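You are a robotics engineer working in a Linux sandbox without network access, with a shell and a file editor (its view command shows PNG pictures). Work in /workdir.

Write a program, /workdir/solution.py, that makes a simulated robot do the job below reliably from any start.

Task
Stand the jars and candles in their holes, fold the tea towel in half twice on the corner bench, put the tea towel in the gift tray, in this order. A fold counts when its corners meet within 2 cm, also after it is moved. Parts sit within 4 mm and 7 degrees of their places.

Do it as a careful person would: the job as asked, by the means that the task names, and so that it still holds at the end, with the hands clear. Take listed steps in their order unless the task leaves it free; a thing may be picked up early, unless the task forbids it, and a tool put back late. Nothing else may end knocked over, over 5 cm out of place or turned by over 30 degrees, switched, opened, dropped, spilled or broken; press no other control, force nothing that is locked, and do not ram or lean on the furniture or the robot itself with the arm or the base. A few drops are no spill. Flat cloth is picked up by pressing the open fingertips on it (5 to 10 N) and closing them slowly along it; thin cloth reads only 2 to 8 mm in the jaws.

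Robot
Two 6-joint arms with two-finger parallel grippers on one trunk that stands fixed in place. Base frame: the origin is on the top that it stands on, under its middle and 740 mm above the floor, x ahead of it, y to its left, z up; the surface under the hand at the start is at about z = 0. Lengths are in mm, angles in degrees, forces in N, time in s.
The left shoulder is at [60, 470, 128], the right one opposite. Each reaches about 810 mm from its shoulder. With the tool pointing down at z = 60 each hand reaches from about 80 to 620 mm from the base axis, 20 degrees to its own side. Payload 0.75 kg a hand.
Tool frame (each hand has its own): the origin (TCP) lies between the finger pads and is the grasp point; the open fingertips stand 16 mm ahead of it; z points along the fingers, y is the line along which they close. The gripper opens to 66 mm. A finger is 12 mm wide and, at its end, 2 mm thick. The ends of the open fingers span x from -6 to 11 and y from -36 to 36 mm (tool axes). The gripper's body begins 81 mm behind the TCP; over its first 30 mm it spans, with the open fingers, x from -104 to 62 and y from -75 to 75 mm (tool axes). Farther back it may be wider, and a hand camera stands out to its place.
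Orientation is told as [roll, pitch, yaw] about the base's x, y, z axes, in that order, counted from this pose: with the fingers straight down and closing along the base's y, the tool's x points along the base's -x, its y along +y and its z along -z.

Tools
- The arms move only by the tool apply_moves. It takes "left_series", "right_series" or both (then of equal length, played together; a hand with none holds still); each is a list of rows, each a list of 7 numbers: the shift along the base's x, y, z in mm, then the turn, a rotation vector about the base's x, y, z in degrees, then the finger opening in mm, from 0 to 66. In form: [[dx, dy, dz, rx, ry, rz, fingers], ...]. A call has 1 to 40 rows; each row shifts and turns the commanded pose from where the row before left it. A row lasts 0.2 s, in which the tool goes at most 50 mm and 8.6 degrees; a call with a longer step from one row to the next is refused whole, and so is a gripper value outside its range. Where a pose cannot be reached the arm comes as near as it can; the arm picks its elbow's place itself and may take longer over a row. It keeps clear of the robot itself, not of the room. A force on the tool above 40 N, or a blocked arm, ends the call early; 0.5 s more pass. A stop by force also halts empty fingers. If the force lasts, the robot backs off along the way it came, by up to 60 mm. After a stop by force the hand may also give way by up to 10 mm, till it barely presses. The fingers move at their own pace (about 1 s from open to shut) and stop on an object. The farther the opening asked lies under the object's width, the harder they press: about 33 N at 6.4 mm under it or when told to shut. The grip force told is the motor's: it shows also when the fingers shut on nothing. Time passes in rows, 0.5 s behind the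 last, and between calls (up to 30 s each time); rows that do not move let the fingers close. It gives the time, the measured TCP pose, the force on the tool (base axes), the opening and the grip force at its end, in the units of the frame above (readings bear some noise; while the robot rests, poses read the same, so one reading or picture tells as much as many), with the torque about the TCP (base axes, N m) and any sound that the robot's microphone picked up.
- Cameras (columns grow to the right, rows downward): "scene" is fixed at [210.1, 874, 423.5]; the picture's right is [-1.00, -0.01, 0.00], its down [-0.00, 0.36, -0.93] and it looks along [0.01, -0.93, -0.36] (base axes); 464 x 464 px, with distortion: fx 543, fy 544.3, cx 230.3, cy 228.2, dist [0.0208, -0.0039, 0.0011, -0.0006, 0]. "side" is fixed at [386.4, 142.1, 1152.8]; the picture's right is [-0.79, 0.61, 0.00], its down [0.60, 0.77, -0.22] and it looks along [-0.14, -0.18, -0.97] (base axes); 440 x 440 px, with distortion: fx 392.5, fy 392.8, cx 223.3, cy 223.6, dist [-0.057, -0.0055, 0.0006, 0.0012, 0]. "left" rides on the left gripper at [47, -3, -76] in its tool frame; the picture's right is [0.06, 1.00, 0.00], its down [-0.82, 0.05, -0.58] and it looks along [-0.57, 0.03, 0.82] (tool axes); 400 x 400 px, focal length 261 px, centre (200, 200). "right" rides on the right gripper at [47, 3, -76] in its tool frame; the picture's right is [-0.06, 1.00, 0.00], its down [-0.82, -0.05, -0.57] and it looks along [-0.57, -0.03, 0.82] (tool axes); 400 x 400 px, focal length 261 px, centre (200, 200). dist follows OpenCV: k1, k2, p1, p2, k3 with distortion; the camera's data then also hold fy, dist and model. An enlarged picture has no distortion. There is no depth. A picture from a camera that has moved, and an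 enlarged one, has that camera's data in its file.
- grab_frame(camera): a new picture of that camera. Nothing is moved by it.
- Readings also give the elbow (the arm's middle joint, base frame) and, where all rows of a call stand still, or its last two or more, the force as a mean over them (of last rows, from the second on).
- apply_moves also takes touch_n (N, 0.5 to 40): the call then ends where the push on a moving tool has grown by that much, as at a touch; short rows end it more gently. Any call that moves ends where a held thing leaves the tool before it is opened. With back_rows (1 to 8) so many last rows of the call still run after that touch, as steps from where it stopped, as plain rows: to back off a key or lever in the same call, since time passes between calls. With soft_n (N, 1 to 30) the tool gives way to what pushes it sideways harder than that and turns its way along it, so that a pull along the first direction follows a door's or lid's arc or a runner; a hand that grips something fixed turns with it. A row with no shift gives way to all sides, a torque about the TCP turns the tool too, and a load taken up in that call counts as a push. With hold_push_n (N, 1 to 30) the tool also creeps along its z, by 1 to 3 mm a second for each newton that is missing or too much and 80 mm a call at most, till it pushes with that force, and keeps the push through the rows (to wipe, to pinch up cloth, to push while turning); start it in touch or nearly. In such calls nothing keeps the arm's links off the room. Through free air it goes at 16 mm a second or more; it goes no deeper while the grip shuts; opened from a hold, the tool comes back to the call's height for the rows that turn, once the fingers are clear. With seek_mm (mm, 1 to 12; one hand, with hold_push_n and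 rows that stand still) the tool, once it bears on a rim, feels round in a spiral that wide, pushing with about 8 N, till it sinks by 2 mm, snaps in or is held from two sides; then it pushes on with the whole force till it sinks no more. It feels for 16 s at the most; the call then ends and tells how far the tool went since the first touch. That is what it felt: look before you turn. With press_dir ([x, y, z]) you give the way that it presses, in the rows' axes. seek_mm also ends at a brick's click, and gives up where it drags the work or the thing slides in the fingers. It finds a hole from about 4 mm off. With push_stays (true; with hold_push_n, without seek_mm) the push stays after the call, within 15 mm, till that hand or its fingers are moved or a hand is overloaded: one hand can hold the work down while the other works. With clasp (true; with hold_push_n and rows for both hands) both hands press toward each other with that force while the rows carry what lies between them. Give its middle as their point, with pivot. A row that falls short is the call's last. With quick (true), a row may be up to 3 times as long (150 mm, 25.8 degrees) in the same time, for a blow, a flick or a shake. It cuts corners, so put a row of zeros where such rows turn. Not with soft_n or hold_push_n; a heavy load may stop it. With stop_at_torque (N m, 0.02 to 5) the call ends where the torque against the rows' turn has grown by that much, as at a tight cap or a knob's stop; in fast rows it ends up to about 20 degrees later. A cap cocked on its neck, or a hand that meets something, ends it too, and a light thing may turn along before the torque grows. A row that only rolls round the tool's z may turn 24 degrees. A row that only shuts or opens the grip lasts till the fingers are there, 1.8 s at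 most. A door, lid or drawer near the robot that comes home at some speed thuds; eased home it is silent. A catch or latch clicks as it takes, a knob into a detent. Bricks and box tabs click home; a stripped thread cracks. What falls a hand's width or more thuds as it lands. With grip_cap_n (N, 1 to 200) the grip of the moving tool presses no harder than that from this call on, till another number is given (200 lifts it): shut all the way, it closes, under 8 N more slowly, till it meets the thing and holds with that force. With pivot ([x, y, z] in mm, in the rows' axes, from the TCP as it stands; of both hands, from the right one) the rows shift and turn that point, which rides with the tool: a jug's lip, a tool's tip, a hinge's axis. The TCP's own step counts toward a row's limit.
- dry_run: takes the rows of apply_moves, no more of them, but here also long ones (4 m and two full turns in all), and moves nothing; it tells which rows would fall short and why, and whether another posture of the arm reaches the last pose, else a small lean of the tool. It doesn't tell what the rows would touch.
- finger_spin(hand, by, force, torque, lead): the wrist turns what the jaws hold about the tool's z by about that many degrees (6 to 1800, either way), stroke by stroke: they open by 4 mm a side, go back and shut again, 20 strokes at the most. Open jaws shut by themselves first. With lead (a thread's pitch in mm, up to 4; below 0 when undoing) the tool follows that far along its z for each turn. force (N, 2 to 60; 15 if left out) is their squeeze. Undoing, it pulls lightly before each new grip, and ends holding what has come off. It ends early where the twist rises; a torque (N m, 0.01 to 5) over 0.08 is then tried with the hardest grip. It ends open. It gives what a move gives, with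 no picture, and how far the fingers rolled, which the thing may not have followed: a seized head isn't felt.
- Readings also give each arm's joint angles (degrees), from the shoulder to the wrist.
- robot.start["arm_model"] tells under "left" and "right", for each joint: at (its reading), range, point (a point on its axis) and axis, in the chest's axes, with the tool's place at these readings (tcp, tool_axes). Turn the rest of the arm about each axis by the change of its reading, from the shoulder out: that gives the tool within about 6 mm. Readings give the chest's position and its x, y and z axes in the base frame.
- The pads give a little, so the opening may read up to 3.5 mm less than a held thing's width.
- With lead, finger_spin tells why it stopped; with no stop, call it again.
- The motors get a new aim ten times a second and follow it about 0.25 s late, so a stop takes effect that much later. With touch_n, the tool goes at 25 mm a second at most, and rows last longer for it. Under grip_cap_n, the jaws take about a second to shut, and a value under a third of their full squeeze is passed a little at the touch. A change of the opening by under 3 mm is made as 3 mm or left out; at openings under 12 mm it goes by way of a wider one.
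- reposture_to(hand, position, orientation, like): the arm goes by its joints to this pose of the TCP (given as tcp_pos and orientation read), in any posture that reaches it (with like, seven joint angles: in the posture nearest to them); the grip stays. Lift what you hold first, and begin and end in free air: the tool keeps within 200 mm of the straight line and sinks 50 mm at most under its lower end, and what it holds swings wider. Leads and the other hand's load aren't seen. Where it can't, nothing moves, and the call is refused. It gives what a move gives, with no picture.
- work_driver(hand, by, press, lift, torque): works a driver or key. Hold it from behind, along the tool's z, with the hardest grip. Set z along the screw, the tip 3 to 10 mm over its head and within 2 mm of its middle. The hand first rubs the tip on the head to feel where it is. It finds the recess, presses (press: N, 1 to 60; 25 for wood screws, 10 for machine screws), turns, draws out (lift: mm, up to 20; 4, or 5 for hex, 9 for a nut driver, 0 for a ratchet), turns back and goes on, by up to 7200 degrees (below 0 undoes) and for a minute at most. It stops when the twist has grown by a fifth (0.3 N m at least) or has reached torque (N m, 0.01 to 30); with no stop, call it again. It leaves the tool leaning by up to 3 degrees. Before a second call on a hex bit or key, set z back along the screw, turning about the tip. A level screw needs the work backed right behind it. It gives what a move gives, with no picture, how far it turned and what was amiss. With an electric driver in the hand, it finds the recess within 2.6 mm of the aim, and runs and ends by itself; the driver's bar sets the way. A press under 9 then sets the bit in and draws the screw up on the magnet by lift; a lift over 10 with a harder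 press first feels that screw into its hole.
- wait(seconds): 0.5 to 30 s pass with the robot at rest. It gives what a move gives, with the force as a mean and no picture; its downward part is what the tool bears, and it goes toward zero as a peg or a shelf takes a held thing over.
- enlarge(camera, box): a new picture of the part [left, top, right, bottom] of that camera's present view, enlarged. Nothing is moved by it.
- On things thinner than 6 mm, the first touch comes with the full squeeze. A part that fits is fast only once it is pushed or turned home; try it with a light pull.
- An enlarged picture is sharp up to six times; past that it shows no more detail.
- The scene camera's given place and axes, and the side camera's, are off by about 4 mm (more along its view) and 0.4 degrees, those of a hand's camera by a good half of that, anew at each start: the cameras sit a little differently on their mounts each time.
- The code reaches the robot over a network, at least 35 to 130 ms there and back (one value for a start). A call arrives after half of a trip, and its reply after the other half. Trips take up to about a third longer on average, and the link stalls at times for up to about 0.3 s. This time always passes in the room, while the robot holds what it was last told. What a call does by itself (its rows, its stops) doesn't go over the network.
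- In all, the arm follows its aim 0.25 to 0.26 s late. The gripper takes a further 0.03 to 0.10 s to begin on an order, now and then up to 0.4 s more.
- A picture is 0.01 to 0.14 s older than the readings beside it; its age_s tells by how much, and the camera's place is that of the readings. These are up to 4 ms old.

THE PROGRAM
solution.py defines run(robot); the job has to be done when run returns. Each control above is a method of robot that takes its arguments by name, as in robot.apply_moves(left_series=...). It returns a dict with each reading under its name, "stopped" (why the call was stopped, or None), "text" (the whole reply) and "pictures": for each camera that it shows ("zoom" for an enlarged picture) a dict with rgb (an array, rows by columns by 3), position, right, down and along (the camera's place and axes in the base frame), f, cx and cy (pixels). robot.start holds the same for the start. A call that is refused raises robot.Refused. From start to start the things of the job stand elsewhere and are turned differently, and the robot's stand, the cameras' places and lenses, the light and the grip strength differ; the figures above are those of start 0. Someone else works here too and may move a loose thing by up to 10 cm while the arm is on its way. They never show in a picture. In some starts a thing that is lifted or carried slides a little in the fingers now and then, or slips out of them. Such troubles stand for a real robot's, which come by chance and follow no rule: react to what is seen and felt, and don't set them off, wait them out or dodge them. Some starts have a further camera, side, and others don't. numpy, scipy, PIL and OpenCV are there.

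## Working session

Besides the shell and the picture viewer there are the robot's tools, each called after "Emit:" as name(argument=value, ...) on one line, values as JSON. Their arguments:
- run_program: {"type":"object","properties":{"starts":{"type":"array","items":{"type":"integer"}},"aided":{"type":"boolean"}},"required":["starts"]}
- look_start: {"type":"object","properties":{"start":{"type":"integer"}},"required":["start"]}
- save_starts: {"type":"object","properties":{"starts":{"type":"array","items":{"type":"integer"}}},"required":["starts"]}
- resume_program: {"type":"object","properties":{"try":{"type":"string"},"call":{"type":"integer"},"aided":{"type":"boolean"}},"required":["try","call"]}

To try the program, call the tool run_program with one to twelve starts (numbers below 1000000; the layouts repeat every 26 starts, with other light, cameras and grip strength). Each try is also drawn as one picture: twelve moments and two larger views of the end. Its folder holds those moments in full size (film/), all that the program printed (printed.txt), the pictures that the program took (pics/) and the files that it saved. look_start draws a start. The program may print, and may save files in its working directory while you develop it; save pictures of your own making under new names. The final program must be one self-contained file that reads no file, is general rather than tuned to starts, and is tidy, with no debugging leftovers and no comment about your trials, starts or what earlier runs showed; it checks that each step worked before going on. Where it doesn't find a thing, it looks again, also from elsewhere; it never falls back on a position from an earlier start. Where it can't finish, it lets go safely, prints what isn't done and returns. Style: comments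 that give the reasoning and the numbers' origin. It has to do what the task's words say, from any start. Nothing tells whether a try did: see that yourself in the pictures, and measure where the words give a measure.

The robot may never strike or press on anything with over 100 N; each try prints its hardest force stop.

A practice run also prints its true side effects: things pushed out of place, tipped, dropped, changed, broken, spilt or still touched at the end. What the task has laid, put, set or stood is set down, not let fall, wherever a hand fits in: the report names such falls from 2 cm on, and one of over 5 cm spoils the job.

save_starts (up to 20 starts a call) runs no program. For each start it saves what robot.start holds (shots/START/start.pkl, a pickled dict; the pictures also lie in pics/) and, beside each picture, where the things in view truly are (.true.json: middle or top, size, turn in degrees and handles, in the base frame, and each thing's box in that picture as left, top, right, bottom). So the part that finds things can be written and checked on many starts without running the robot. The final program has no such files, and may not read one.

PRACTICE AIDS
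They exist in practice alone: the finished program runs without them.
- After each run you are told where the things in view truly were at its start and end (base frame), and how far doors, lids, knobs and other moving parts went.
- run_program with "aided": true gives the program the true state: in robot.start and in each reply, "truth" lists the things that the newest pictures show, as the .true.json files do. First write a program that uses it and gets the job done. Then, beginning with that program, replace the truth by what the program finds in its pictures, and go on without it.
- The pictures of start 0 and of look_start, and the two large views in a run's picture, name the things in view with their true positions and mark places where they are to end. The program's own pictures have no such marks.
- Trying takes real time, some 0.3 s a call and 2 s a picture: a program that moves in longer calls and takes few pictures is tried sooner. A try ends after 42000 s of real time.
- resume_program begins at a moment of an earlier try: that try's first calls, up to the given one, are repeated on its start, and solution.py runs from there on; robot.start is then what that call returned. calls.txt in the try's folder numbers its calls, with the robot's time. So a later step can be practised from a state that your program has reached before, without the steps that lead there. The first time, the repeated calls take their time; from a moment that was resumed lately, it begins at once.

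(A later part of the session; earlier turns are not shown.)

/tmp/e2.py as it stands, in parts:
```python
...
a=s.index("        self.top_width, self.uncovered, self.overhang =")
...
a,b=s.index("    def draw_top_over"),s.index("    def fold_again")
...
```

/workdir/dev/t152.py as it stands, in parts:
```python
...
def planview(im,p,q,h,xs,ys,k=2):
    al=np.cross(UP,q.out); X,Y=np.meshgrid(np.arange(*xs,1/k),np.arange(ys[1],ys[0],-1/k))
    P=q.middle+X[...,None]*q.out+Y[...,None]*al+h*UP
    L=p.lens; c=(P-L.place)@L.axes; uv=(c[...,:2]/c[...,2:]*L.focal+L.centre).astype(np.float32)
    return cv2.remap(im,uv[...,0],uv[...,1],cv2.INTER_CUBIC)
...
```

View /workdir/viz/a.png

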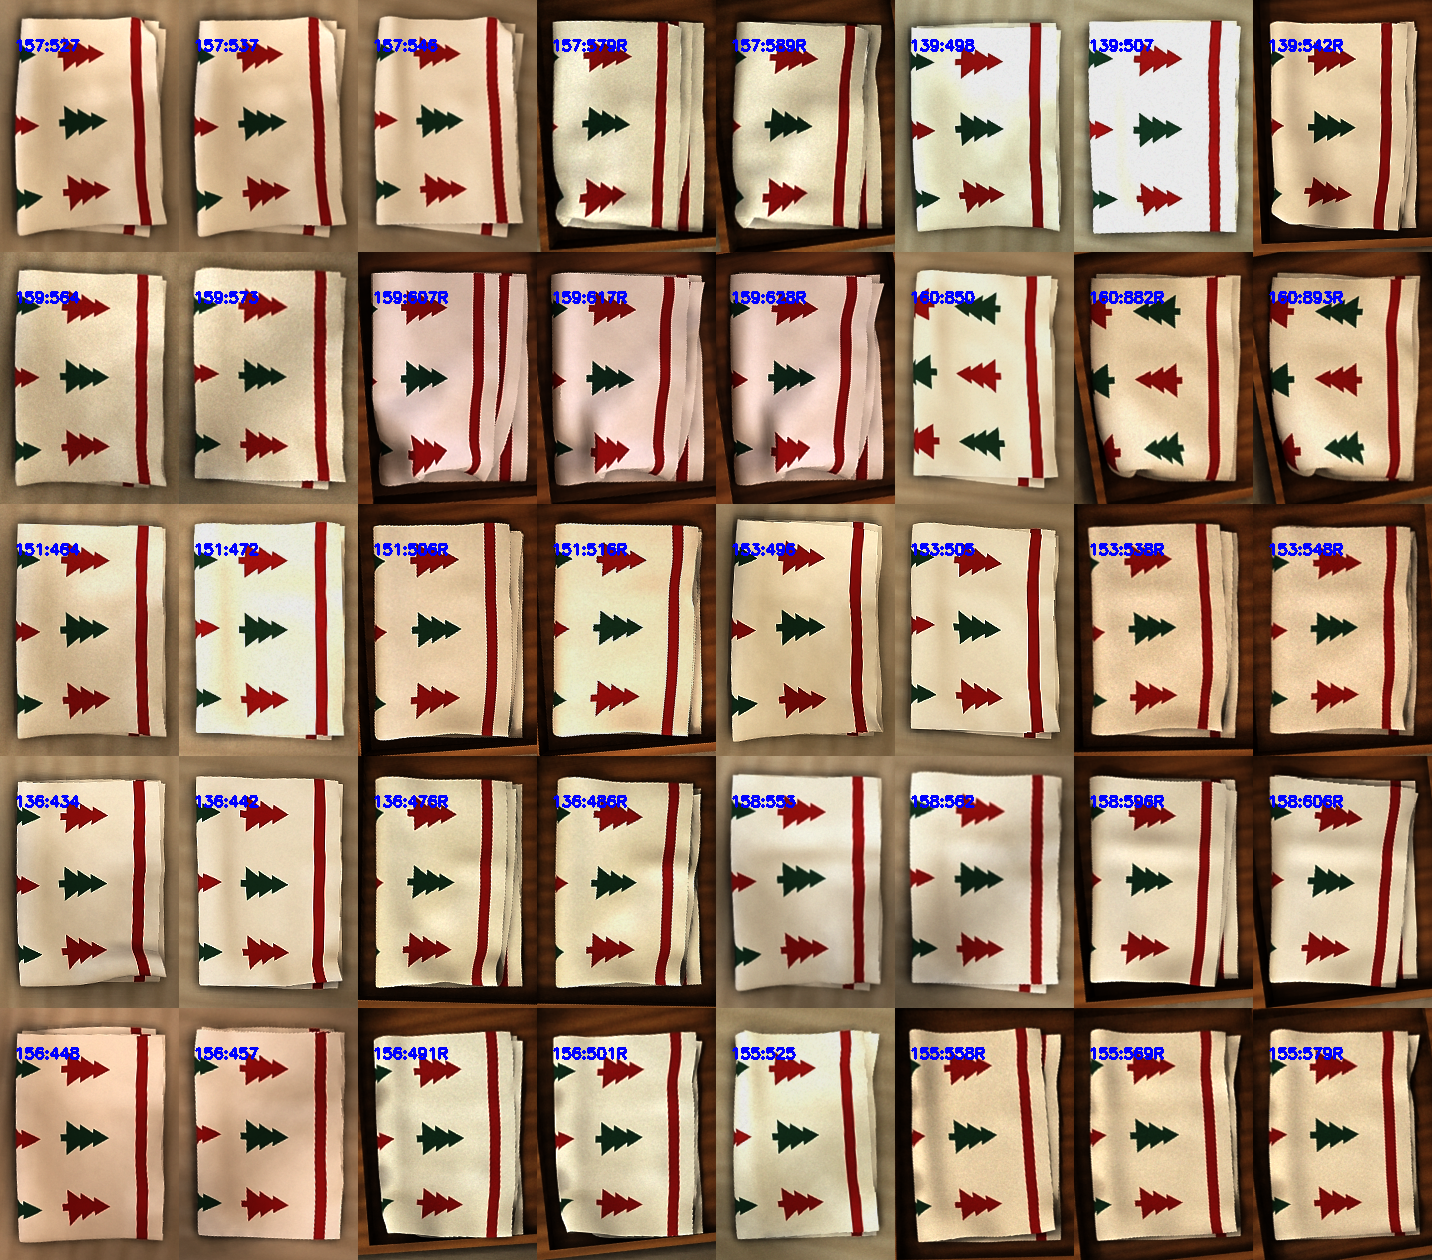

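```bash
cd /workdir; cat src/72_stack_sight.py; cat src/88_stow.py; cat dev/t153.py
```

```text
# ---------------------------------------------------------------- measuring the folded towel

OPEN_END, CREASE_END = "open end", "crease end"


class Half:
    """The towel folded once: its top layer, counted from the open end, and the outline of both layers.

    A layer that ends short may be hidden, but it makes the outline larger than that of a neat half."""

    def __init__(self, top, cloth):
        def beyond(starts, way):
            return float(np.median([cloth.reach(start, way) for start in starts]))

        def stripe(side):
            rays = top.at(np.arange(20, 60, 5)[:, None], side * np.arange(100, 134, 0.5))
            return [ray[(cloth.at(cloth.red, ray) > 0.5).argmax()] for ray in rays]

        self.top, self.middle, self.angle = top, top.at(LENGTH / 4, 0), top.angle + 90
        # For each side (the sign of v): the outline's u at the open end and at the crease, and its v at the corner.
        vs = {side: side * np.arange(90, 121, 5) for side in (1, -1)}
        end = {side: 30 - beyond(top.at(30, vs[side]), -top.u) for side in vs}
        self.crease = {side: 160 + beyond(top.at(160, vs[side]), top.u) for side in vs}
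        edge = {side: side * (100 + beyond(top.at(np.arange(15, 50, 5), side * 100), side * top.v)) for side in vs}
        self.drift = (edge[1] + edge[-1]) / 2
        # By how much the layers miss each other at the worse corner; the crease's bulge adds 3 mm to the length.
        # An outline that is too short tells only of a ripple or a curl.
        too_long = max(self.crease[side] - end[side] for side in vs) - LENGTH / 2 - 3
        self.miss = np.hypot(edge[1] - edge[-1] - WIDTH, 2 * max(too_long, 0))
        self.neat = len(top.own) >= 8 and self.miss < 22
        # A lower layer that stands out shows as a wider hem. On the far side, the second fold adds to that.
        self.offset = beyond(stripe(1), top.v) - beyond(stripe(-1), -top.v)
        # A curled corner of the crease hides its stripe, and cannot be swept up.
        stripes = top.at(np.arange(160, 190, 2)[:, None], vec(1, -1) * (WIDTH / 2 - STRIPE_INSET))
        self.true = self.miss < 14 and -10 < self.offset < 5.5 and cloth.at(grow(cloth.red, 3), stripes).mean() > 0.94

    def at(self, along, across):
        """The place so far from the crease and from the near side, midway between the layers."""
        share = along / (LENGTH / 2 - 30)
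        return self.top.at(self.crease[-1] + share * (31 - self.crease[-1]), across - WIDTH / 2 + share * self.drift)


class TopEdge:
    """The `place` of the folded towel's uppermost striped edge abreast of `inner`, which is on its middle line.

    Lower layers stand `out` beyond it by `uncovered`; `along` points to the open end."""

    def __init__(self, cloth, lines, inner, out):
        # Of two stripes, the top layer's lies nearer to the middle line.
        line = min(lines, key=lambda line: np.linalg.norm(line - inner, axis=1).min())
        along, nearest = unit(line[-1] - line[0]), line[np.linalg.norm(line - inner, axis=1).argmin()]
        self.out, self.along = out, along * np.sign(along @ np.cross(UP, out))
        self.stripe = nearest + ((inner - nearest) @ along) * along
        self.place = self.stripe + STRIPE_INSET * out
        self.uncovered = np.median([cloth.reach(self.stripe + by * along, out) for by in (-6, 0, 6)]) - STRIPE_INSET


class Quarter:
    """The towel folded twice, as the rectangle round its outline; its open end lies to the left of `angle`."""

    def __init__(self, cloth, near_angle):
        middle, size, angle = cv2.minAreaRect(cloth.rim[:, :2].astype(np.float32))
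        quarters = round((near_angle - angle) / 90)
        self.cloth, self.middle, self.angle = cloth, vec(middle, 0), angle + 90 * quarters
        self.width, self.length = size[::-1] if quarters % 2 else size
        self.fill = cloth.mask.sum() / (self.width * self.length)
        inward, left = toward(self.angle + 90), toward(self.angle + 180)
        # The middle of the end that has the creases, and the corner where they meet the second fold.
        self.crease = self.middle - cloth.reach(self.middle, -inward) * inward
        side = self.crease + 15 * inward + cloth.reach(self.crease + 15 * inward, left) * left
        self.corner = side + (25 - cloth.reach(side + 25 * inward - 12 * left, -inward)) * inward
        # Layers that miss each other by 2 cm make the outline 1 cm larger than that of a neat towel.
        misfit = max(abs(self.width - 142), abs(self.length - 202))
        self.folded, self.neat = misfit < 25 and self.fill > 0.8, misfit < 14 and self.fill > 0.85
        self.edges, self.top_width, self.overhang = {}, WIDTH / 2, 0.0
        if lines := [line for line in cloth.stripe_lines() if len(line) > 12]:
            self.measure_top(lines)
        # The corners lie twice as far apart as layers stand out at the open end, or as the top one is too wide.
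        self.askew = self.overhang > 8 or self.top_width > 141
        # Of the 20 mm allowed, the open corners use up more by their offset along and their height than the creases.
        ends_short = any(edge.uncovered > {OPEN_END: 14, CREASE_END: 17}[end] for end, edge in self.edges.items())
        self.spoilt = self.askew or ends_short or not self.folded or self.top_width < 123

    def measure_top(self, lines):
        """Finds the top layer's `edges` some 35 mm from either end.

        At the open end, it has the width `top_width`, and lower layers stand out lengthwise by `overhang`."""
        cloth = self.cloth
        out = toward(self.angle) * np.sign((max(lines, key=len).mean(0) - self.middle) @ toward(self.angle))
        inner = {end: self.middle + by * np.cross(UP, out) for end, by in ((OPEN_END, 62), (CREASE_END, -70))}
        self.edges = {end: TopEdge(cloth, lines, place, out) for end, place in inner.items()}
        spot, along = self.edges[OPEN_END].stripe, self.edges[OPEN_END].along
        self.top_width = np.median([cloth.reach(spot + aside * along, -out) for aside in (5, 12, 19)]) + STRIPE_INSET
        for tree, _ in cloth.trees():
            if norm(tree - inner[OPEN_END]) < 30:
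                abreast = spot + ((tree - spot) @ along) * along
                self.overhang = max(cloth.reach(abreast + by * out, along) for by in (-12, 0, 12)) - TREE_COLUMNS[0]


# ---------------------------------------------------------------- putting the towel in the tray

class Scoop:
    """The hands' poses for taking the folded towel by the middle of the end that has the creases.

    `edge` is that middle and `angle` points from there along the towel. The right hand keeps its
    lean from first to last, so that the towel hangs square from it."""

    DEPTH, LEAN = 22, 20
    # Along and above `edge`. The hem is drawn in over the bay's rim, which bends all layers to trail,
    # so that none tucks under; from then on the towel is kept just taut.
    LAYING = ((265, 270), (265, 200), (225, 178), (185, 165), (150, 153), (112, 130), (80, 94), (48, 48), (25, 19))

    def __init__(self, edge, angle):
        self.edge, self.angle = edge, angle

    def left(self, along, inside, height, roll, lean):
        """The left hand that far inside the second fold, which lies 70 mm beside the middle."""
        place = self.edge + along * toward(self.angle) + (70 - inside) * toward(self.angle + 90) + height * UP
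        return {LEFT: tipped(LEFT, place, self.angle, roll, [lean])}

    def right(self, along, height, roll, opening=0):
        place = self.edge + along * toward(self.angle) + height * UP
        return {RIGHT: tipped(RIGHT, place, self.angle, roll, [self.LEAN], opening)}

    def at_corner(self, bite, opening):
        """One finger `bite` inside the crease; the roll brings the other down beside the stack, onto the bench."""
        return self.left(bite - opening / 2, 11, 3, 9, 15)

    def raised(self, bite, height=42):
        return self.left(bite, 17, height, -15, 35)

    def under(self, along, height=5, opening=66):
        return self.right(along, height, 52, opening)

    def entry(self, along):
        """The right hand near the raised corner, where the gap under the towel is widest."""
        return Scoop(self.edge + 20 * toward(self.angle + 90), self.angle).under(along)

    def lifting(self):
        """Up and over the towel, so that it is hardly dragged."""
        return [self.right(*step) for step in (
            (32, 22, 46), (42, 36, 40), (58, 68, 35), (75, 100, 30), (75, 165, 25), (50, 270, 20))]

    def taking(self):
        return [self.at_corner(26, 44), self.raised(26) | self.entry(-12), self.under(self.DEPTH), *self.lifting()]

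    def layings(self):
        """Ways to lay the towel down, as (cost, poses): best from far out, and with the held end laid flat.

        The last pose draws the fingers off it."""
        for hem, first_roll, last_roll in product((265, 250, 235), (0, 15, 30, 45), (30, 20, 10, 0)):
            rolls = np.interp(range(len(self.LAYING)), (1, 4, 7), (first_roll, first_roll / 2, last_roll))
            # Rolled fingers hold the hem out by 0.6 mm for each degree. It must not come down on the arm's own foot.
            poses = [self.right(min(along, hem - 0.6 * roll), height, roll)[RIGHT]
                     for (along, height), roll in zip(self.LAYING, rolls)]
            poses.append(self.right(25 - 1.1 * last_roll, 85, last_roll)[RIGHT])
            line = self.edge + hem * toward(self.angle) + np.linspace(-70, 70, 9)[:, None] * toward(self.angle + 90)
            gap = box_distance((line - SHOULDER[RIGHT])[:, :2], vec(102, 102)).min()
            yield 0.4 * (265 - hem) + 0.2 * first_roll + 0.4 * (30 - last_roll) + 3 * max(35 - gap, 0), poses


class Packer(Folder):
    """Carries the folded towel into the tray's bay."""

    def laying(self):
        """The right hand's best poses for laying the towel in the bay, either way round.

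        The open corners tend to land 4 mm far out, and must not come to lie on the rim."""
        tray = self.eyes.tray
        ways = [way for angle in (tray.pose[2], tray.pose[2] + 180)
                for way in Scoop(tray.to_base(BAY_MIDDLE, 0) + turn_z(angle) @ vec(-LENGTH / 4, 4, 0), angle).layings()]
        return [{RIGHT: pose} for pose in self.site.best_ways({RIGHT: ways}, 10)[0][RIGHT]]

    def scoop_lack(self, middle, angle):
        """How far the hands fall short of taking up a folded towel that lies so."""
        return self.site.lack(Scoop(middle - LENGTH / 4 * toward(angle + 90), angle + 90).taking(), 50)

    def turn_quarter(self, quarter):
        """Turns the folded towel so that its creases face the robot, where the hands can take it; gives it, or None."""
        poses = [(vec(x, y, 0), angle)
                 for x in range(300, 441, 10) for y in range(-60, 121, 10) for angle in range(-100, -39, 5)]
        costs = [self.site.crowding(middle, angle, QUARTER_SIZE + 10)
                 + 0.03 * abs(angle + 90) + 0.01 * norm(middle - quarter.middle) for middle, angle in poses]
        # The cloth lags behind the fingers' turn by some 10 degrees.
        goal = cheapest(poses, costs, lambda pose: max(self.scoop_lack(pose[0], pose[1] + off) for off in (0, 12)))
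        handles = {hand: SIDE[hand] * vec(-35, 70, 0) for hand in HANDS}
        for _ in range(3):
            if not quarter or self.scoop_lack(quarter.middle, quarter.angle) < 3:
                return quarter
            start = quarter.middle, quarter.angle
            quarter = self.measure_quarter(*(goal if self.slide_to(QUARTER_SIZE, start, goal, handles) else start))
        return None

    def take_quarter(self, quarter, bite):
        """Takes all four layers in the right hand; gives the scoop.

        A finger only pushes a flat crease ahead of it. So the left hand first raises the corner
        at which all layers are one, and the finger goes in below."""
        body, angle, opening = self.body, quarter.angle + 90, bite + 18
        by_corner = lambda corner: Scoop(corner - 70 * toward(angle + 90), angle)
        above = lifted(by_corner(quarter.corner).at_corner(bite, opening)[LEFT], 70)
        body.travel({LEFT: above}, opening=66, height=120)
        if (shift := self.view(LEFT).shift_from(quarter.cloth, quarter.corner)) is None:
            raise Slip
        corner, scoop = by_corner(quarter.corner + shift), Scoop(quarter.crease + shift, angle)
        self.sweep(corner.at_corner(bite, opening), opening, toward(angle))
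        self.carry([corner.raised(bite)], speed=80)
        body.travel(scoop.under(-25, 50), opening=66, height=100)
        self.come_down(scoop.entry(-12))
        self.carry([scoop.entry(scoop.DEPTH), scoop.under(scoop.DEPTH)], speed=60)
        self.carry([scoop.under(scoop.DEPTH, 8) | corner.raised(bite, 30)], speed=60, rest=0)
        for opening in (53, 40, 30, 20, 12, 0):
            self.carry([scoop.under(scoop.DEPTH, 8, opening)], opening=opening, rest=0)
        body.fingers([RIGHT], [0, 0])
        # Four layers read 3 mm or more, the upper two alone 2.5 mm or less.
        if body.arm[RIGHT].opening < 2.75:
            self.carry([scoop.under(scoop.DEPTH, 8, 30)], opening=30)
            self.carry([scoop.under(-20, 8, 30), scoop.under(-30, 70, 30)], speed=60)
            self.carry([corner.left(16, 11, 10, 3, 15)], speed=60)
            raise Slip
        body.fingers([LEFT], [24])
        self.carry([corner.left(24, -10, 90, -15, 35)], speed=100)
        body.park([LEFT])
        return scoop

    def lay_in_bay(self, scoop, steps):
        self.carry(scoop.lifting(), speed=100)
        if self.body.travel(steps[0], speed=140, rest=4):
            raise Slip
        self.carry(steps[1:-1], speed=90)
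        self.body.fingers([RIGHT], [24])
        self.carry(steps[-1:], speed=60)

    def neat_in_bay(self, just_laid=False):
        """Says whether the towel lies folded in the bay. If `just_laid`, it is squared up and judged layer by layer."""
        tray = self.eyes.tray
        middle = tray.to_base(BAY_MIDDLE, 0)
        quarter = (self.square_up if just_laid else self.measure_quarter)(middle, tray.pose[2] - 90, RIGHT, 12.0)
        if not quarter or norm(quarter.middle - middle) > 40:
            return False
        return not quarter.spoilt if just_laid else quarter.folded

    def stow(self, quarter):
        """Puts the towel in the bay, as long as it lies neatly folded on the bench; says whether that worked."""
        # A deeper bite gathers an arch even where the corner does not curl up, but draws the upper crease in.
        for bite in (26, 29, 32, 26, 38):
            quarter = quarter and quarter.neat and self.turn_quarter(quarter)
            if not (quarter and quarter.neat) or quarter.askew:
                break
            locate_tray(self.body, self.eyes)
            steps = self.laying()
            try:
                self.lay_in_bay(self.take_quarter(quarter, bite), steps)
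                return self.neat_in_bay(just_laid=True)
            except Slip:
                self.set_down()
                quarter = self.measure_quarter(quarter.middle, quarter.angle)
        return False

    def fold_and_stow(self):
        """Folds the towel and puts it in the bay; whatever spoils a fold, it is spread out anew."""
        for attempt in range(6):
            try:
                if self.stow(self.fold_again(self.fold_once(strict=attempt < 3))):
                    return
            except Slip:
                self.set_down()
        raise Trouble("the tea towel cannot be folded neatly")
# t153.py cols run/start:n,nR ...: plan views of quarters, crease end down, stripe side right
import sys; sys.path.insert(0,'/workdir/dev')
from t152 import *
ims=[]; cols=int(sys.argv[1])
for a in sys.argv[2:]:
    rs,ns=a.split(':'); r,s=rs.split('/')
    for n in ns.split(','):
        im,p,c,q,h=load(f'/workdir/runs/{r}_start{s}',int(n.rstrip('R')),RIGHT if n.endswith('R') else LEFT)
        v=planview(im,p,q,h,(-85,85),(-120,120),1.05)
        v=np.clip((v.astype(float)/np.percentile(v,95))**2.2*235,0,255).astype(np.uint8)
        cv2.putText(v,f'{s}:{n}',(14,50),0,.5,(255,0,0),2); ims.append(v)
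ims+=[ims[0]*0]*(-len(ims)%cols); cv2.imwrite('/workdir/viz/a.png',np.vstack([np.hstack(ims[i:i+cols]) for i in range(0,len(ims),cols)]))
```

```bash
cd /workdir; sed -i 's/    al=np.cross(UP,q.out); X,Y/    q.out=q.edges[OPEN_END].out if q.edges else toward(q.angle); al=np.cross(UP,q.out); X,Y/' dev/t152.py; python3 dev/t152.py 170 && cp viz/a.png viz/b.png; python3 dev/t153.py 7 170/174:780,790,800,808,841R,851R,855R; python3 -c "
import cv2; a=cv2.imread('viz/a.png'); print(a.shape)"
```

```text
(252, 1253, 3)
```

View /workdir/viz/b.png

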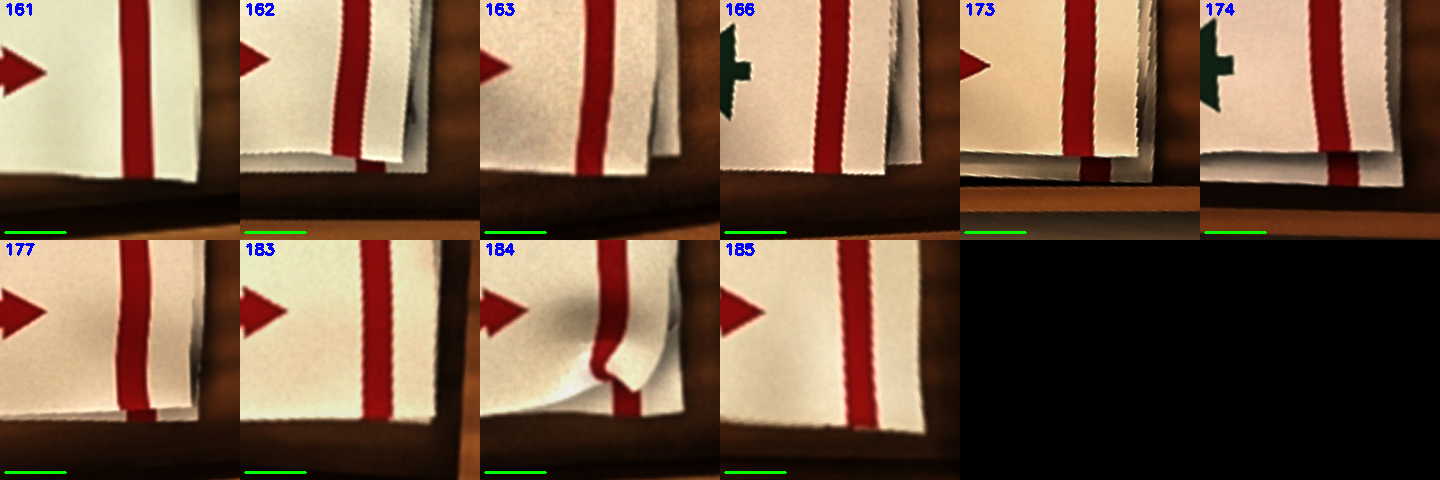

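View /workdir/viz/a.png

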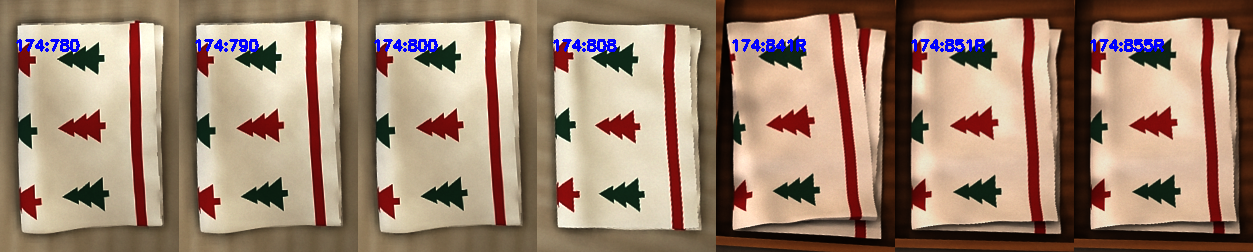

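```bash
cd /workdir; ls runs/170_start184/pics/*.png | xargs -n1 basename | tail -22 | tr '\n' ' '; ls runs/170_start184/film; tail -n 45 runs/170_start184/calls.txt | cut -c1-200; sed -n '/def square_up/,/^    def fold_again/p' src/85_fold.py
```

```text
480_zoom.png 488_zoom.png 490_left.png 491_right.png 515_left.png 516_right.png 523_zoom.png 525_left.png 533_zoom.png 541_zoom.png 543_right.png 546_left.png 575_zoom.png 577_right.png 585_zoom.png 587_right.png 595_zoom.png 601_right.png 609_right.png 616_right.png 618_right.png 620_zoom.png 00_0s.png
01_42s.png
02_78s.png
03_123s.png
04_173s.png
05_239s.png
06_333s.png
07_458s.png
08_641s.png
09_751s.png
10_883s.png
11_1022s.png
521 941.9 s apply_moves
522 942.0 s grab_frame
523 943.6 s apply_moves
524 944.8 s apply_moves
525 946.1 s apply_moves
526 947.3 s apply_moves
527 949.5 s apply_moves
528 950.9 s apply_moves
529 953.0 s apply_moves
530 953.1 s enlarge
531 955.3 s apply_moves
532 955.5 s grab_frame
533 956.8 s apply_moves
534 958.1 s apply_moves
535 959.5 s apply_moves
536 960.8 s apply_moves
537 962.2 s apply_moves
538 963.8 s apply_moves
539 965.8 s apply_moves
540 966.0 s enlarge
541 968.8 s apply_moves
542 970.0 s apply_moves
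543 971.9 s apply_moves
544 974.0 s apply_moves
545 976.9 s apply_moves
546 977.0 s grab_frame
547 980.9 s apply_moves
548 982.2 s apply_moves
549 983.9 s apply_moves
550 987.0 s apply_moves
551 989.0 s apply_moves
552 991.9 s apply_moves
553 992.1 s grab_frame
554 999.1 s apply_moves
555 1000.3 s apply_moves
556 1002.0 s apply_moves
557 1003.9 s apply_moves
558 1006.0 s apply_moves
559 1012.1 s apply_moves
560 1012.2 s grab_frame
561 1016.2 s apply_moves
562 1016.4 s grab_frame
563 1018.4 s apply_moves
564 1018.6 s enlarge
565 1022.4 s apply_moves
    def square_up(self, middle, angle, hand=LEFT, height=6.0):
        """Draws the top layer of the folded towel there over the others, if it ends short; gives the towel, or None."""
        quarter = self.measure_quarter(middle, angle, hand, height)
        # The creases come first, as they take the open end along. A fingertip needs a strip of 7.5 mm to stand on;
        # after a first try, 10 mm are let pass.
        for end, least in ((CREASE_END, 13), (OPEN_END, 7.5)):
            # Both fingertips bear at a roll of some 4 degrees; the hand's true roll is searched for around that.
            for roll in (4, 3, 5.5, 1.5, 7):
                if not (quarter and quarter.edges and least < quarter.edges[end].uncovered < 50):
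                    break
                self.draw_top_over(quarter, end, hand, height, roll)
                quarter, least = self.measure_quarter(quarter.middle, angle, hand, height), max(least, 10)
        return quarter

    def fold_again(self, half):
```

```bash
cd /workdir; cat src/85_fold.py; cat src/90_run.py; cat dev/cp.py
```

```text
# ---------------------------------------------------------------- folding

# Half the size of the towel after one fold and after two: across the stripes, and along them.
HALF_SIZE, QUARTER_SIZE = vec(WIDTH / 2, LENGTH / 4), vec(WIDTH / 4, LENGTH / 4)


class Flap:
    """The hands' poses for the second fold, which turns the near side of the half over to the far one.

    `place` tells where the cloth lies that is so far along from the crease and across from the near
    edge; `angle` points across; `shifts` tell how far beside that each hand sees it. The fingers are
    rolled toward the cloth that hangs from them."""

    # How far along, and how deep, each hand holds the edge.
    GRIPS = {LEFT: (165, 28), RIGHT: (9, 20)}

    def __init__(self, place, angle, shifts=None):
        self.angle = angle
        self.place = lambda hand, along, across: place(along, across) + (shifts[hand] if shifts else 0)

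    def right(self, along, across, height, roll, lean=25):
        return tipped(RIGHT, self.place(RIGHT, along, across) + height * UP, self.angle, roll, [lean])

    def under(self, along, across, height=4, opening=66, roll=55):
        """The left hand with one finger under the edge."""
        return tipped(LEFT, self.place(LEFT, along, across) + height * UP, self.angle, roll, [25], opening)

    def swung(self, angle, height=None, beyond=0, opening=0, last_roll=-32):
        """Both hands with the edge swung over by that angle.

        The cloth's bend takes 10 mm off the way, and the grips draw the edge 2 mm toward the crease."""
        poses = {}
        # The left hand stands up early on the way, or its wrist would pass through the straight posture.
        for hand, first_roll, leans in ((LEFT, 45, (25, 14, 18, 30)), (RIGHT, 10, (25, 28, 32, 35))):
            along, depth = self.GRIPS[hand]
            start, end = self.place(hand, along, depth), self.place(hand, along + 2, WIDTH - depth)
            out, up, _ = toward(angle)
            place = start + (1 - out) / 2 * (end - start) + (beyond - 10 * angle / 180) * toward(self.angle)
            poses[hand] = tipped(hand, place + (height or 10 + 0.4 * up * norm(end - start)) * UP, self.angle,
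                                 np.interp(angle, (0, 90, 180), (first_roll, 0, last_roll)),
                                 np.interp(angle, (0, 30, 75, 180), leans) + np.arange(0, 19, 2), opening)
        return poses

    def raised_edge(self):
        """The right hand holding the edge up, and the left one about to reach under it."""
        return {RIGHT: self.right(17, 24, 33, -15, 30), LEFT: self.under(50, -10)}

    def wiping(self):
        """The open fingers' way off the edge, on which the upper ones smooth it down."""
        return [self.swung(180, height, beyond, 20, roll) for height, beyond, roll in (
            (12, 22, -32), (10, 30, -1), (10, 52, -1), (70, 55, -1))]

    def key_steps(self):
        return [{RIGHT: self.right(9, 2, 2, 5, 15)}, self.raised_edge(), {LEFT: self.under(165, 28, opening=50)},
                *map(self.swung, (15, 30, 45, 90)), self.swung(180, 11), *self.wiping()]


class Folder(Spreader):
    """Folds the flat towel twice."""

    def stretch(self, spots, by):
        """Presses the two hands on these spots and moves them apart by that much, as measured."""
        out = {hand: unit(spots[hand] - spots[OTHER[hand]]) for hand in HANDS}
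        if not self.press_on({hand: [spots[hand], spots[hand] + by / 2 * out[hand]] for hand in HANDS}, 5):
            return
        goals = {hand: self.tip(hand) @ out[hand] + by / 2 for hand in HANDS}
        for _ in range(4):
            left = {hand: max(goals[hand] - self.tip(hand) @ out[hand], 0) for hand in HANDS}
            if sum(left.values()) < 1:
                break
            self.body.shift({hand: left[hand] * out[hand] for hand in HANDS}, rows=3, hold_push_n=5)
        self.lift_off(HANDS)

    def unshear(self, layers):
        """Takes out the shear by which the towel's ends would miss each other; gives its layers, or None.

        The weave keeps a shear even as it hangs. A pull along the shorter diagonal undoes it
        between the fingers; the first 4 mm of the pull spring back. The aim lies 8 mm to the side that
        makes up for the longer way which the outer layer has to go round the second fold."""
        shear = lambda: np.radians(np.mean([layer.shear for layer in layers.values()]))
        first, far = shear(), max(min(layer.own[:, 0].max() for layer in layers.values()) - 15, 212)
        for _ in range(3):
            miss = first * LENGTH + (shear() - first) * (far - 20) + 8
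            if abs(miss) < 6:
                break
            us = {LEFT: 20, RIGHT: far} if miss > 0 else {LEFT: far, RIGHT: 20}
            self.stretch({hand: layers[hand].at(us[hand], 115 * SIDE[hand]) for hand in HANDS}, 4 + 0.85 * abs(miss))
            if not (layers := self.flat_layers(self.look())):
                break
        return layers

    def fold_across(self, layers):
        """The first fold: hangs the towel from its middle line and lays it down away from the robot; gives its middle.

        The far half, with the kink left from spreading, comes to lie below."""
        edges = {hand: layers[hand].at(LENGTH / 2 + 1, SIDE[hand] * WIDTH / 2) for hand in HANDS}
        ways = lambda: {hand: self.edge_grips(edges[hand], -SIDE[hand] * layers[hand].v) for hand in HANDS}
        above = {hand: lifted(path[0], 90) for hand, path in self.site.best_ways(ways(), PINCH)[0].items()}
        shifts = self.sight(above, layers, edges)
        edges = {hand: edges[hand] + shifts[hand] for hand in HANDS}
        if not (poses := self.take_up(ways(), again=0)):
            raise Slip
        ridge, across = (edges[LEFT] + edges[RIGHT]) / 2, unit(edges[LEFT] - edges[RIGHT])
        spans = {hand: (0, (place + axes @ TIP - ridge) @ across + SIDE[hand]) for hand, (place, axes) in poses.items()}
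        ahead = toward(self.lane_angle)
        start = (ridge - self.lane_middle) @ ahead
        pose = lambda place, roll=0: self.facing_poses(place, spans, roll)
        # The hems meet the bench at a height of 182, on a gentle slope, so that even curled corners trail
        # and do not tuck under. The fingers end tipped toward the cloth, so that the ridge is laid flat too.
        laying = lambda middle: [pose(middle + along * ahead + height * UP, roll) for along, height, roll in (
            (-190, 215, 0), (-188, 192, 0), (-140, 177, 0), (-95, 158, 0), (-62, 137, 0), (-30, 108, 0),
            (15, 62, 0), (50, 30, -20), (80, 14, -45), (103, 36, -45))]
        middles = [self.in_lane(along, across) for along in range(-45, 46, 10) for across in range(-24, 25, 6)]
        costs = self.site.crowding(middles, self.lane_angle + 90, HALF_SIZE + [6, 10]) + [
            0.01 * norm(middle - self.in_lane(-10, 0)) for middle in middles]
        middle = cheapest(middles, costs, lambda middle: self.site.lack(laying(middle)[:1] + laying(middle)[-3:], 24))
        steps = laying(middle)
        self.carry([pose(self.in_lane(start, 0, 150)), pose(self.in_lane(start, 0, 215)), steps[0]], speed=110, rest=4)
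        self.carry(steps[1:-1], speed=100)
        self.body.fingers(HANDS, [24])
        self.carry([steps[-1], pose(middle + 103 * ahead + 100 * UP, -10)], speed=100)
        return middle

    def measure_half(self, middle, angle):
        """The half that should lie there, with its open end to the left of `angle`."""
        picture = self.look_over(LEFT, rectangle(middle, angle, HALF_SIZE + 20, 3))
        cloth = Cloth([picture], 4.0)
        top = top_layer(cloth, toward(angle - 90))
        return top and Half(top, cloth)

    def measure_quarter(self, middle, angle, hand=LEFT, height=6.0):
        """The folded towel that should lie there, with its open end to the left of `angle`."""
        picture = self.look_over(hand, rectangle(middle, angle, QUARTER_SIZE + 30, 3))
        cloth = Cloth([picture], height)
        return Quarter(cloth, angle) if cloth.mask.any() else None

    def slide_to(self, half, start, goal, handles):
        """Presses both hands on the folded towel and draws it from one pose to another."""
        way = self.site.way_for(half, start, goal, handles)
        # The fingers part a little as they go, which keeps the cloth between them taut.
        return self.drag({hand: [middle + turn_z(angle) @ (handle + 5 * i / len(way) * unit(handle)) + 3 * UP
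                                 for i, (middle, angle) in enumerate(way)] for hand, handle in handles.items()},
                         vec([wrap(angle - start[1]) for _, angle in way]))

    def flap_lack(self, middle, angle):
        """How far the hands fall short of making the second fold on a half that lies so."""
        def place(along, across):
            return middle + turn_z(angle) @ vec(vec(across, along) - HALF_SIZE, 0)

        return self.site.lack(Flap(place, angle).key_steps(), 40)

    def turn_half(self, half):
        """Turns the half so that a stripe faces the robot, where the hands can fold it; gives it, or None."""
        poses = [(vec(x, y, 0), angle)
                 for x in range(270, 371, 10) for y in range(-20, 221, 10) for angle in range(-30, 31, 5)]
        costs = [self.site.crowding(middle, angle, HALF_SIZE + [0, 15])
                 + 0.03 * abs(angle - 5) + 0.01 * norm(middle - [315, 60, 0]) for middle, angle in poses]
        goal = cheapest(poses, costs, lambda pose: max(self.flap_lack(pose[0], pose[1] + off) for off in (-6, 6)))
        # At these corners the fingers pull most of the cloth after them, and push little ahead.
        handles = {hand: SIDE[hand] * vec(100, 62, 0) for hand in HANDS}
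        for _ in range(3):
            start = half.middle, half.angle
            half = self.measure_half(*(goal if self.slide_to(HALF_SIZE, start, goal, handles) else start))
            if not half or self.flap_lack(half.middle, half.angle) < 4:
                return half
        return None

    def fold_once(self, strict):
        """Spreads the towel and folds it in half; gives the half, or None. If `strict`, it has to leave a margin."""
        layers = self.unshear(self.spread())
        half = layers and self.measure_half(self.fold_across(layers), self.lane_angle + 90)
        return None if half and strict and not half.true else half

    def close_toward(self, hands, openings, way, push):
        """Narrows the jaws step by step, so that the finger on that side stays put; gives why it stopped, or None."""
        rows = [vec(way * (before - after) / 2, 0, 0, 0, after).tolist()
                for before, after in zip(openings, openings[1:])]
        return self.body.apply({hand: rows for hand in hands}, hold_push_n=push)

    def sweep(self, poses, opening, inward):
        """Grips an edge: one finger stays on the cloth while the other sweeps in along the bench."""
        self.touch_down(poses, opening, 6)
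        if self.close_toward(poses, [*range(opening, 11, -4), 0], inward, 6):
            self.body.fingers(poses, [0, 0])
        if self.empty(poses):
            raise Slip

    def fold_over(self, half, roll):
        """The second fold: takes the near edge at both ends and turns it over.

        The right hand sweeps the edge up at the crease, where the layers are one. That opens
        the way for a finger of the left hand, which runs along under both layers to the corner."""
        body, top = self.body, half.top
        layers = dict.fromkeys(HANDS, top)
        shifts = self.sight(Flap(half.at, half.angle).swung(90, 90), layers,
                            {hand: half.at(along, depth) for hand, (along, depth) in Flap.GRIPS.items()})
        flap = Flap(half.at, half.angle, shifts)
        self.sweep({RIGHT: flap.right(9, 2, 2, roll, 15)}, 40, top.v)
        poses = flap.raised_edge()
        self.carry([{RIGHT: poses[RIGHT]}], speed=80)
        # Wide open, the upper finger comes down well above the raised edge and beyond it.
        body.travel({LEFT: flap.under(100, -20, 50)}, opening=66, height=100)
        self.come_down({LEFT: poses[LEFT]})
        self.carry([{LEFT: flap.under(50, 30)}], speed=60)
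        self.carry([{LEFT: flap.under(110, 30), RIGHT: flap.right(9, 20, 20, 10)}], speed=60, rest=0)
        self.carry([{LEFT: flap.under(165, 28)}], speed=60)
        for opening, roll in ((53, 55), (40, 53), (30, 50), (20, 47), (12, 45), (0, 45)):
            self.carry([{LEFT: flap.under(165, 28, 5, opening, roll)}], opening=opening, rest=0)
        body.fingers([LEFT], [0, 0])
        if self.empty(HANDS):
            raise Slip
        self.carry([flap.swung(angle) for angle in range(15, 91, 15)], speed=100, rest=2)
        views = self.views()
        near_side = [flap.place(LEFT, *spot) for spot in product(range(90, 190, 4), range(0, 80, 4))]
        if views[LEFT].at(views[LEFT].ink, np.array(near_side)).mean() > 0.03:
            # The lower layer has stayed behind, so the upper one is laid back on it.
            self.carry([flap.swung(60), flap.swung(30), flap.swung(0, 8)], speed=100)
            self.carry([flap.swung(0, 8, 0, 24)], opening=24)
            self.carry([flap.swung(0, 8, -40, 24), flap.swung(0, 70, -45, 24)], speed=50)
            raise Slip
        # Lifting the edge drags the far side by up to 25 mm, so the landing is aimed anew.
        far_side = {hand: half.at(along, WIDTH - depth) for hand, (along, depth) in Flap.GRIPS.items()}
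        seen = self.shifts_seen(views, layers, far_side, 30)
        flap = Flap(half.at, half.angle, {hand: shifts[hand] if seen[hand] is None else seen[hand] for hand in HANDS})
        self.carry([flap.swung(angle) for angle in range(105, 151, 15)], speed=100, rest=0)
        self.carry([flap.swung(165), flap.swung(180, 11)], speed=60)
        self.carry([flap.swung(180, 11, 0, 20)], opening=20)
        self.carry(flap.wiping(), speed=50)

    def draw_top_over(self, quarter, end, hand, height, roll):
        """Pins the uncovered lower layers with one fingertip, while the other draws the top layer toward it."""
        edge = quarter.edges[end]
        # Drawn at the open end, the top layer turns about the middle of its crease, and so moves 15 degrees toward it.
        way, opening = turn_z(-15 if end == OPEN_END else 0) @ edge.out, int(min(edge.uncovered + 20, 38))
        pin = edge.place + min(edge.uncovered - 4, 20) * edge.out + (height - 3) * UP
        ways = [(abs(lean), [tipped(hand, pin - (opening / 2 + 1) * way, heading(-way), roll, [lean], side=side)])
                for lean in range(-10, 41, 10) for side in (1, -1)]
        place, axes = self.site.best_ways({hand: ways}, 14)[0][hand][0]
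        self.body.travel({hand: (place + 70 * UP, axes)}, opening=66, height=140)
        if (shift := self.view(hand, height).shift_from(quarter.cloth, edge.place)) is not None:
            self.touch_down({hand: (place + shift, axes)}, opening, 6)
            self.close_toward([hand], [*range(opening, 16, -4), 13], way, 6)
            self.lift_off([hand])

    def square_up(self, middle, angle, hand=LEFT, height=6.0):
        """Draws the top layer of the folded towel there over the others, if it ends short; gives the towel, or None."""
        quarter = self.measure_quarter(middle, angle, hand, height)
        # The creases come first, as they take the open end along. A fingertip needs a strip of 7.5 mm to stand on;
        # after a first try, 10 mm are let pass.
        for end, least in ((CREASE_END, 13), (OPEN_END, 7.5)):
            # Both fingertips bear at a roll of some 4 degrees; the hand's true roll is searched for around that.
            for roll in (4, 3, 5.5, 1.5, 7):
                if not (quarter and quarter.edges and least < quarter.edges[end].uncovered < 50):
                    break
                self.draw_top_over(quarter, end, hand, height, roll)
                quarter, least = self.measure_quarter(quarter.middle, angle, hand, height), max(least, 10)
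        return quarter

    def fold_again(self, half):
        """Makes the second fold, as long as there is a neat half to make it on; gives the result, or None."""
        # Two layers call for a roll of 5 degrees in the sweep, but the hand's true roll is only known to 3 or 4.
        for roll in (5, 3.5, 7.5, 2, 10):
            if half and half.neat and self.flap_lack(half.middle, half.angle) >= 4:
                half = self.turn_half(half)
            if not (half and half.neat):
                break
            try:
                self.fold_over(half, roll)
                return self.square_up(half.at(LENGTH / 4, 3 * WIDTH / 4), half.angle)
            except Slip:
                self.set_down()
                half = self.measure_half(half.middle, half.angle)
        return None


# ---------------------------------------------------------------- the job

class Job:
    """The job's steps."""

    def __init__(self, robot):
        self.body = Body(robot)
        self.eyes = Eyes(self.body)
        self.towel = Packer(self.body, self.eyes)
        self.goods = Goods(self.body, self.eyes, self.towel.site)
        self.tray_home = None

    def make_room(self):
        """Finds tray, board and parts; draws the tray aside, for room to fold in, and the towel off the tray."""
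        body, eyes, towel, site = self.body, self.eyes, self.towel, self.towel.site
        survey_arms(body, eyes)
        picture = self.goods.view(*BOARD_VIEWS[0])
        site.notice(picture)
        site.loose_parts = standing_parts(picture)
        towel.choose_lane()
        self.tray_home = eyes.tray.pose.copy()
        # Turning the towel after its first fold takes a gap of some 420 mm between board and tray.
        draw_tray_aside(body, eyes, min(-200, site.board_edge - 420))
        cloth = towel.clear_tray()
        self.goods.choose_handover(lambda points: np.minimum(towel.room(points), cloth.distance(points)))

    def put_tray_back(self):
        if self.tray_home is not None:
            pull_tray(self.body, self.eyes, lambda tray: norm((tray.pose - self.tray_home)[:2]))

    def tidy_up(self):
        """Draws the tray back to where it stood, and sees that all is still in it."""
        self.put_tray_back()
        self.goods.stand_all()
        if not self.towel.neat_in_bay():
            raise Trouble("the tea towel no longer lies folded in the tray")
        self.body.park()

    def let_go_safely(self):
        """Lowers whatever the hands hold till it bears on something, and takes them out of the way."""
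        body = self.body
        for hand, arm in body.arm.items():
            if arm.asked_opening == 0 and arm.opening > 12:
                body.move(hand, on_bench(arm.place), touch_n=8)
        self.towel.set_down()
        self.put_tray_back()
        body.park()


def run(robot):
    job = Job(robot)
    steps = [("make room on the bench", job.make_room),
             ("stand the jars and candles in their holes", job.goods.stand_all),
             ("fold the tea towel twice and put it in the tray", job.towel.fold_and_stow),
             ("put the tray back and check it", job.tidy_up)]
    try:
        while steps:
            steps[0][1]()
            steps.pop(0)
    except (Trouble, Slip, robot.Refused) as trouble:
        print(f"Stopped: {trouble}. Not done: {'; '.join(name for name, _ in steps)}.")
        try:
            job.let_go_safely()
        except (Trouble, robot.Refused) as further:
            print(f"The hands could not be taken out of the way: {further}.")
# cp.py RUN cols size start:name,name ...: pictures of a clean run by number
import sys,cv2,numpy as np,glob,os
run,cols,size=sys.argv[1],int(sys.argv[2]),int(sys.argv[3]); ims=[]
for a in sys.argv[4:]:
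    s,a=a.split(':')
    for n in a.split(','):
        f=glob.glob(f'/workdir/runs/{run}_start{s}/pics/{int(n):03d}_*.png')[0]
        im=cv2.resize(cv2.imread(f),(size,size),interpolation=cv2.INTER_AREA); cv2.putText(im,f"{s}:{n}",(4,14),0,.5,(0,255,255),2); ims.append(im)
ims+=[ims[0]*0]*(-len(ims)%cols); cv2.imwrite('/workdir/viz/a.png',np.vstack([np.hstack(ims[i:i+cols]) for i in range(0,len(ims),cols)]))
```

```bash
cd /workdir; python3 dev/cp.py 170 4 400 184:575,585,595,620,601,609,616,618; python3 - <<'E'
import cv2
im=cv2.imread('/workdir/runs/170_start184/film.png'); print(im.shape)
E
```

```text
(1000, 1280, 3)
```

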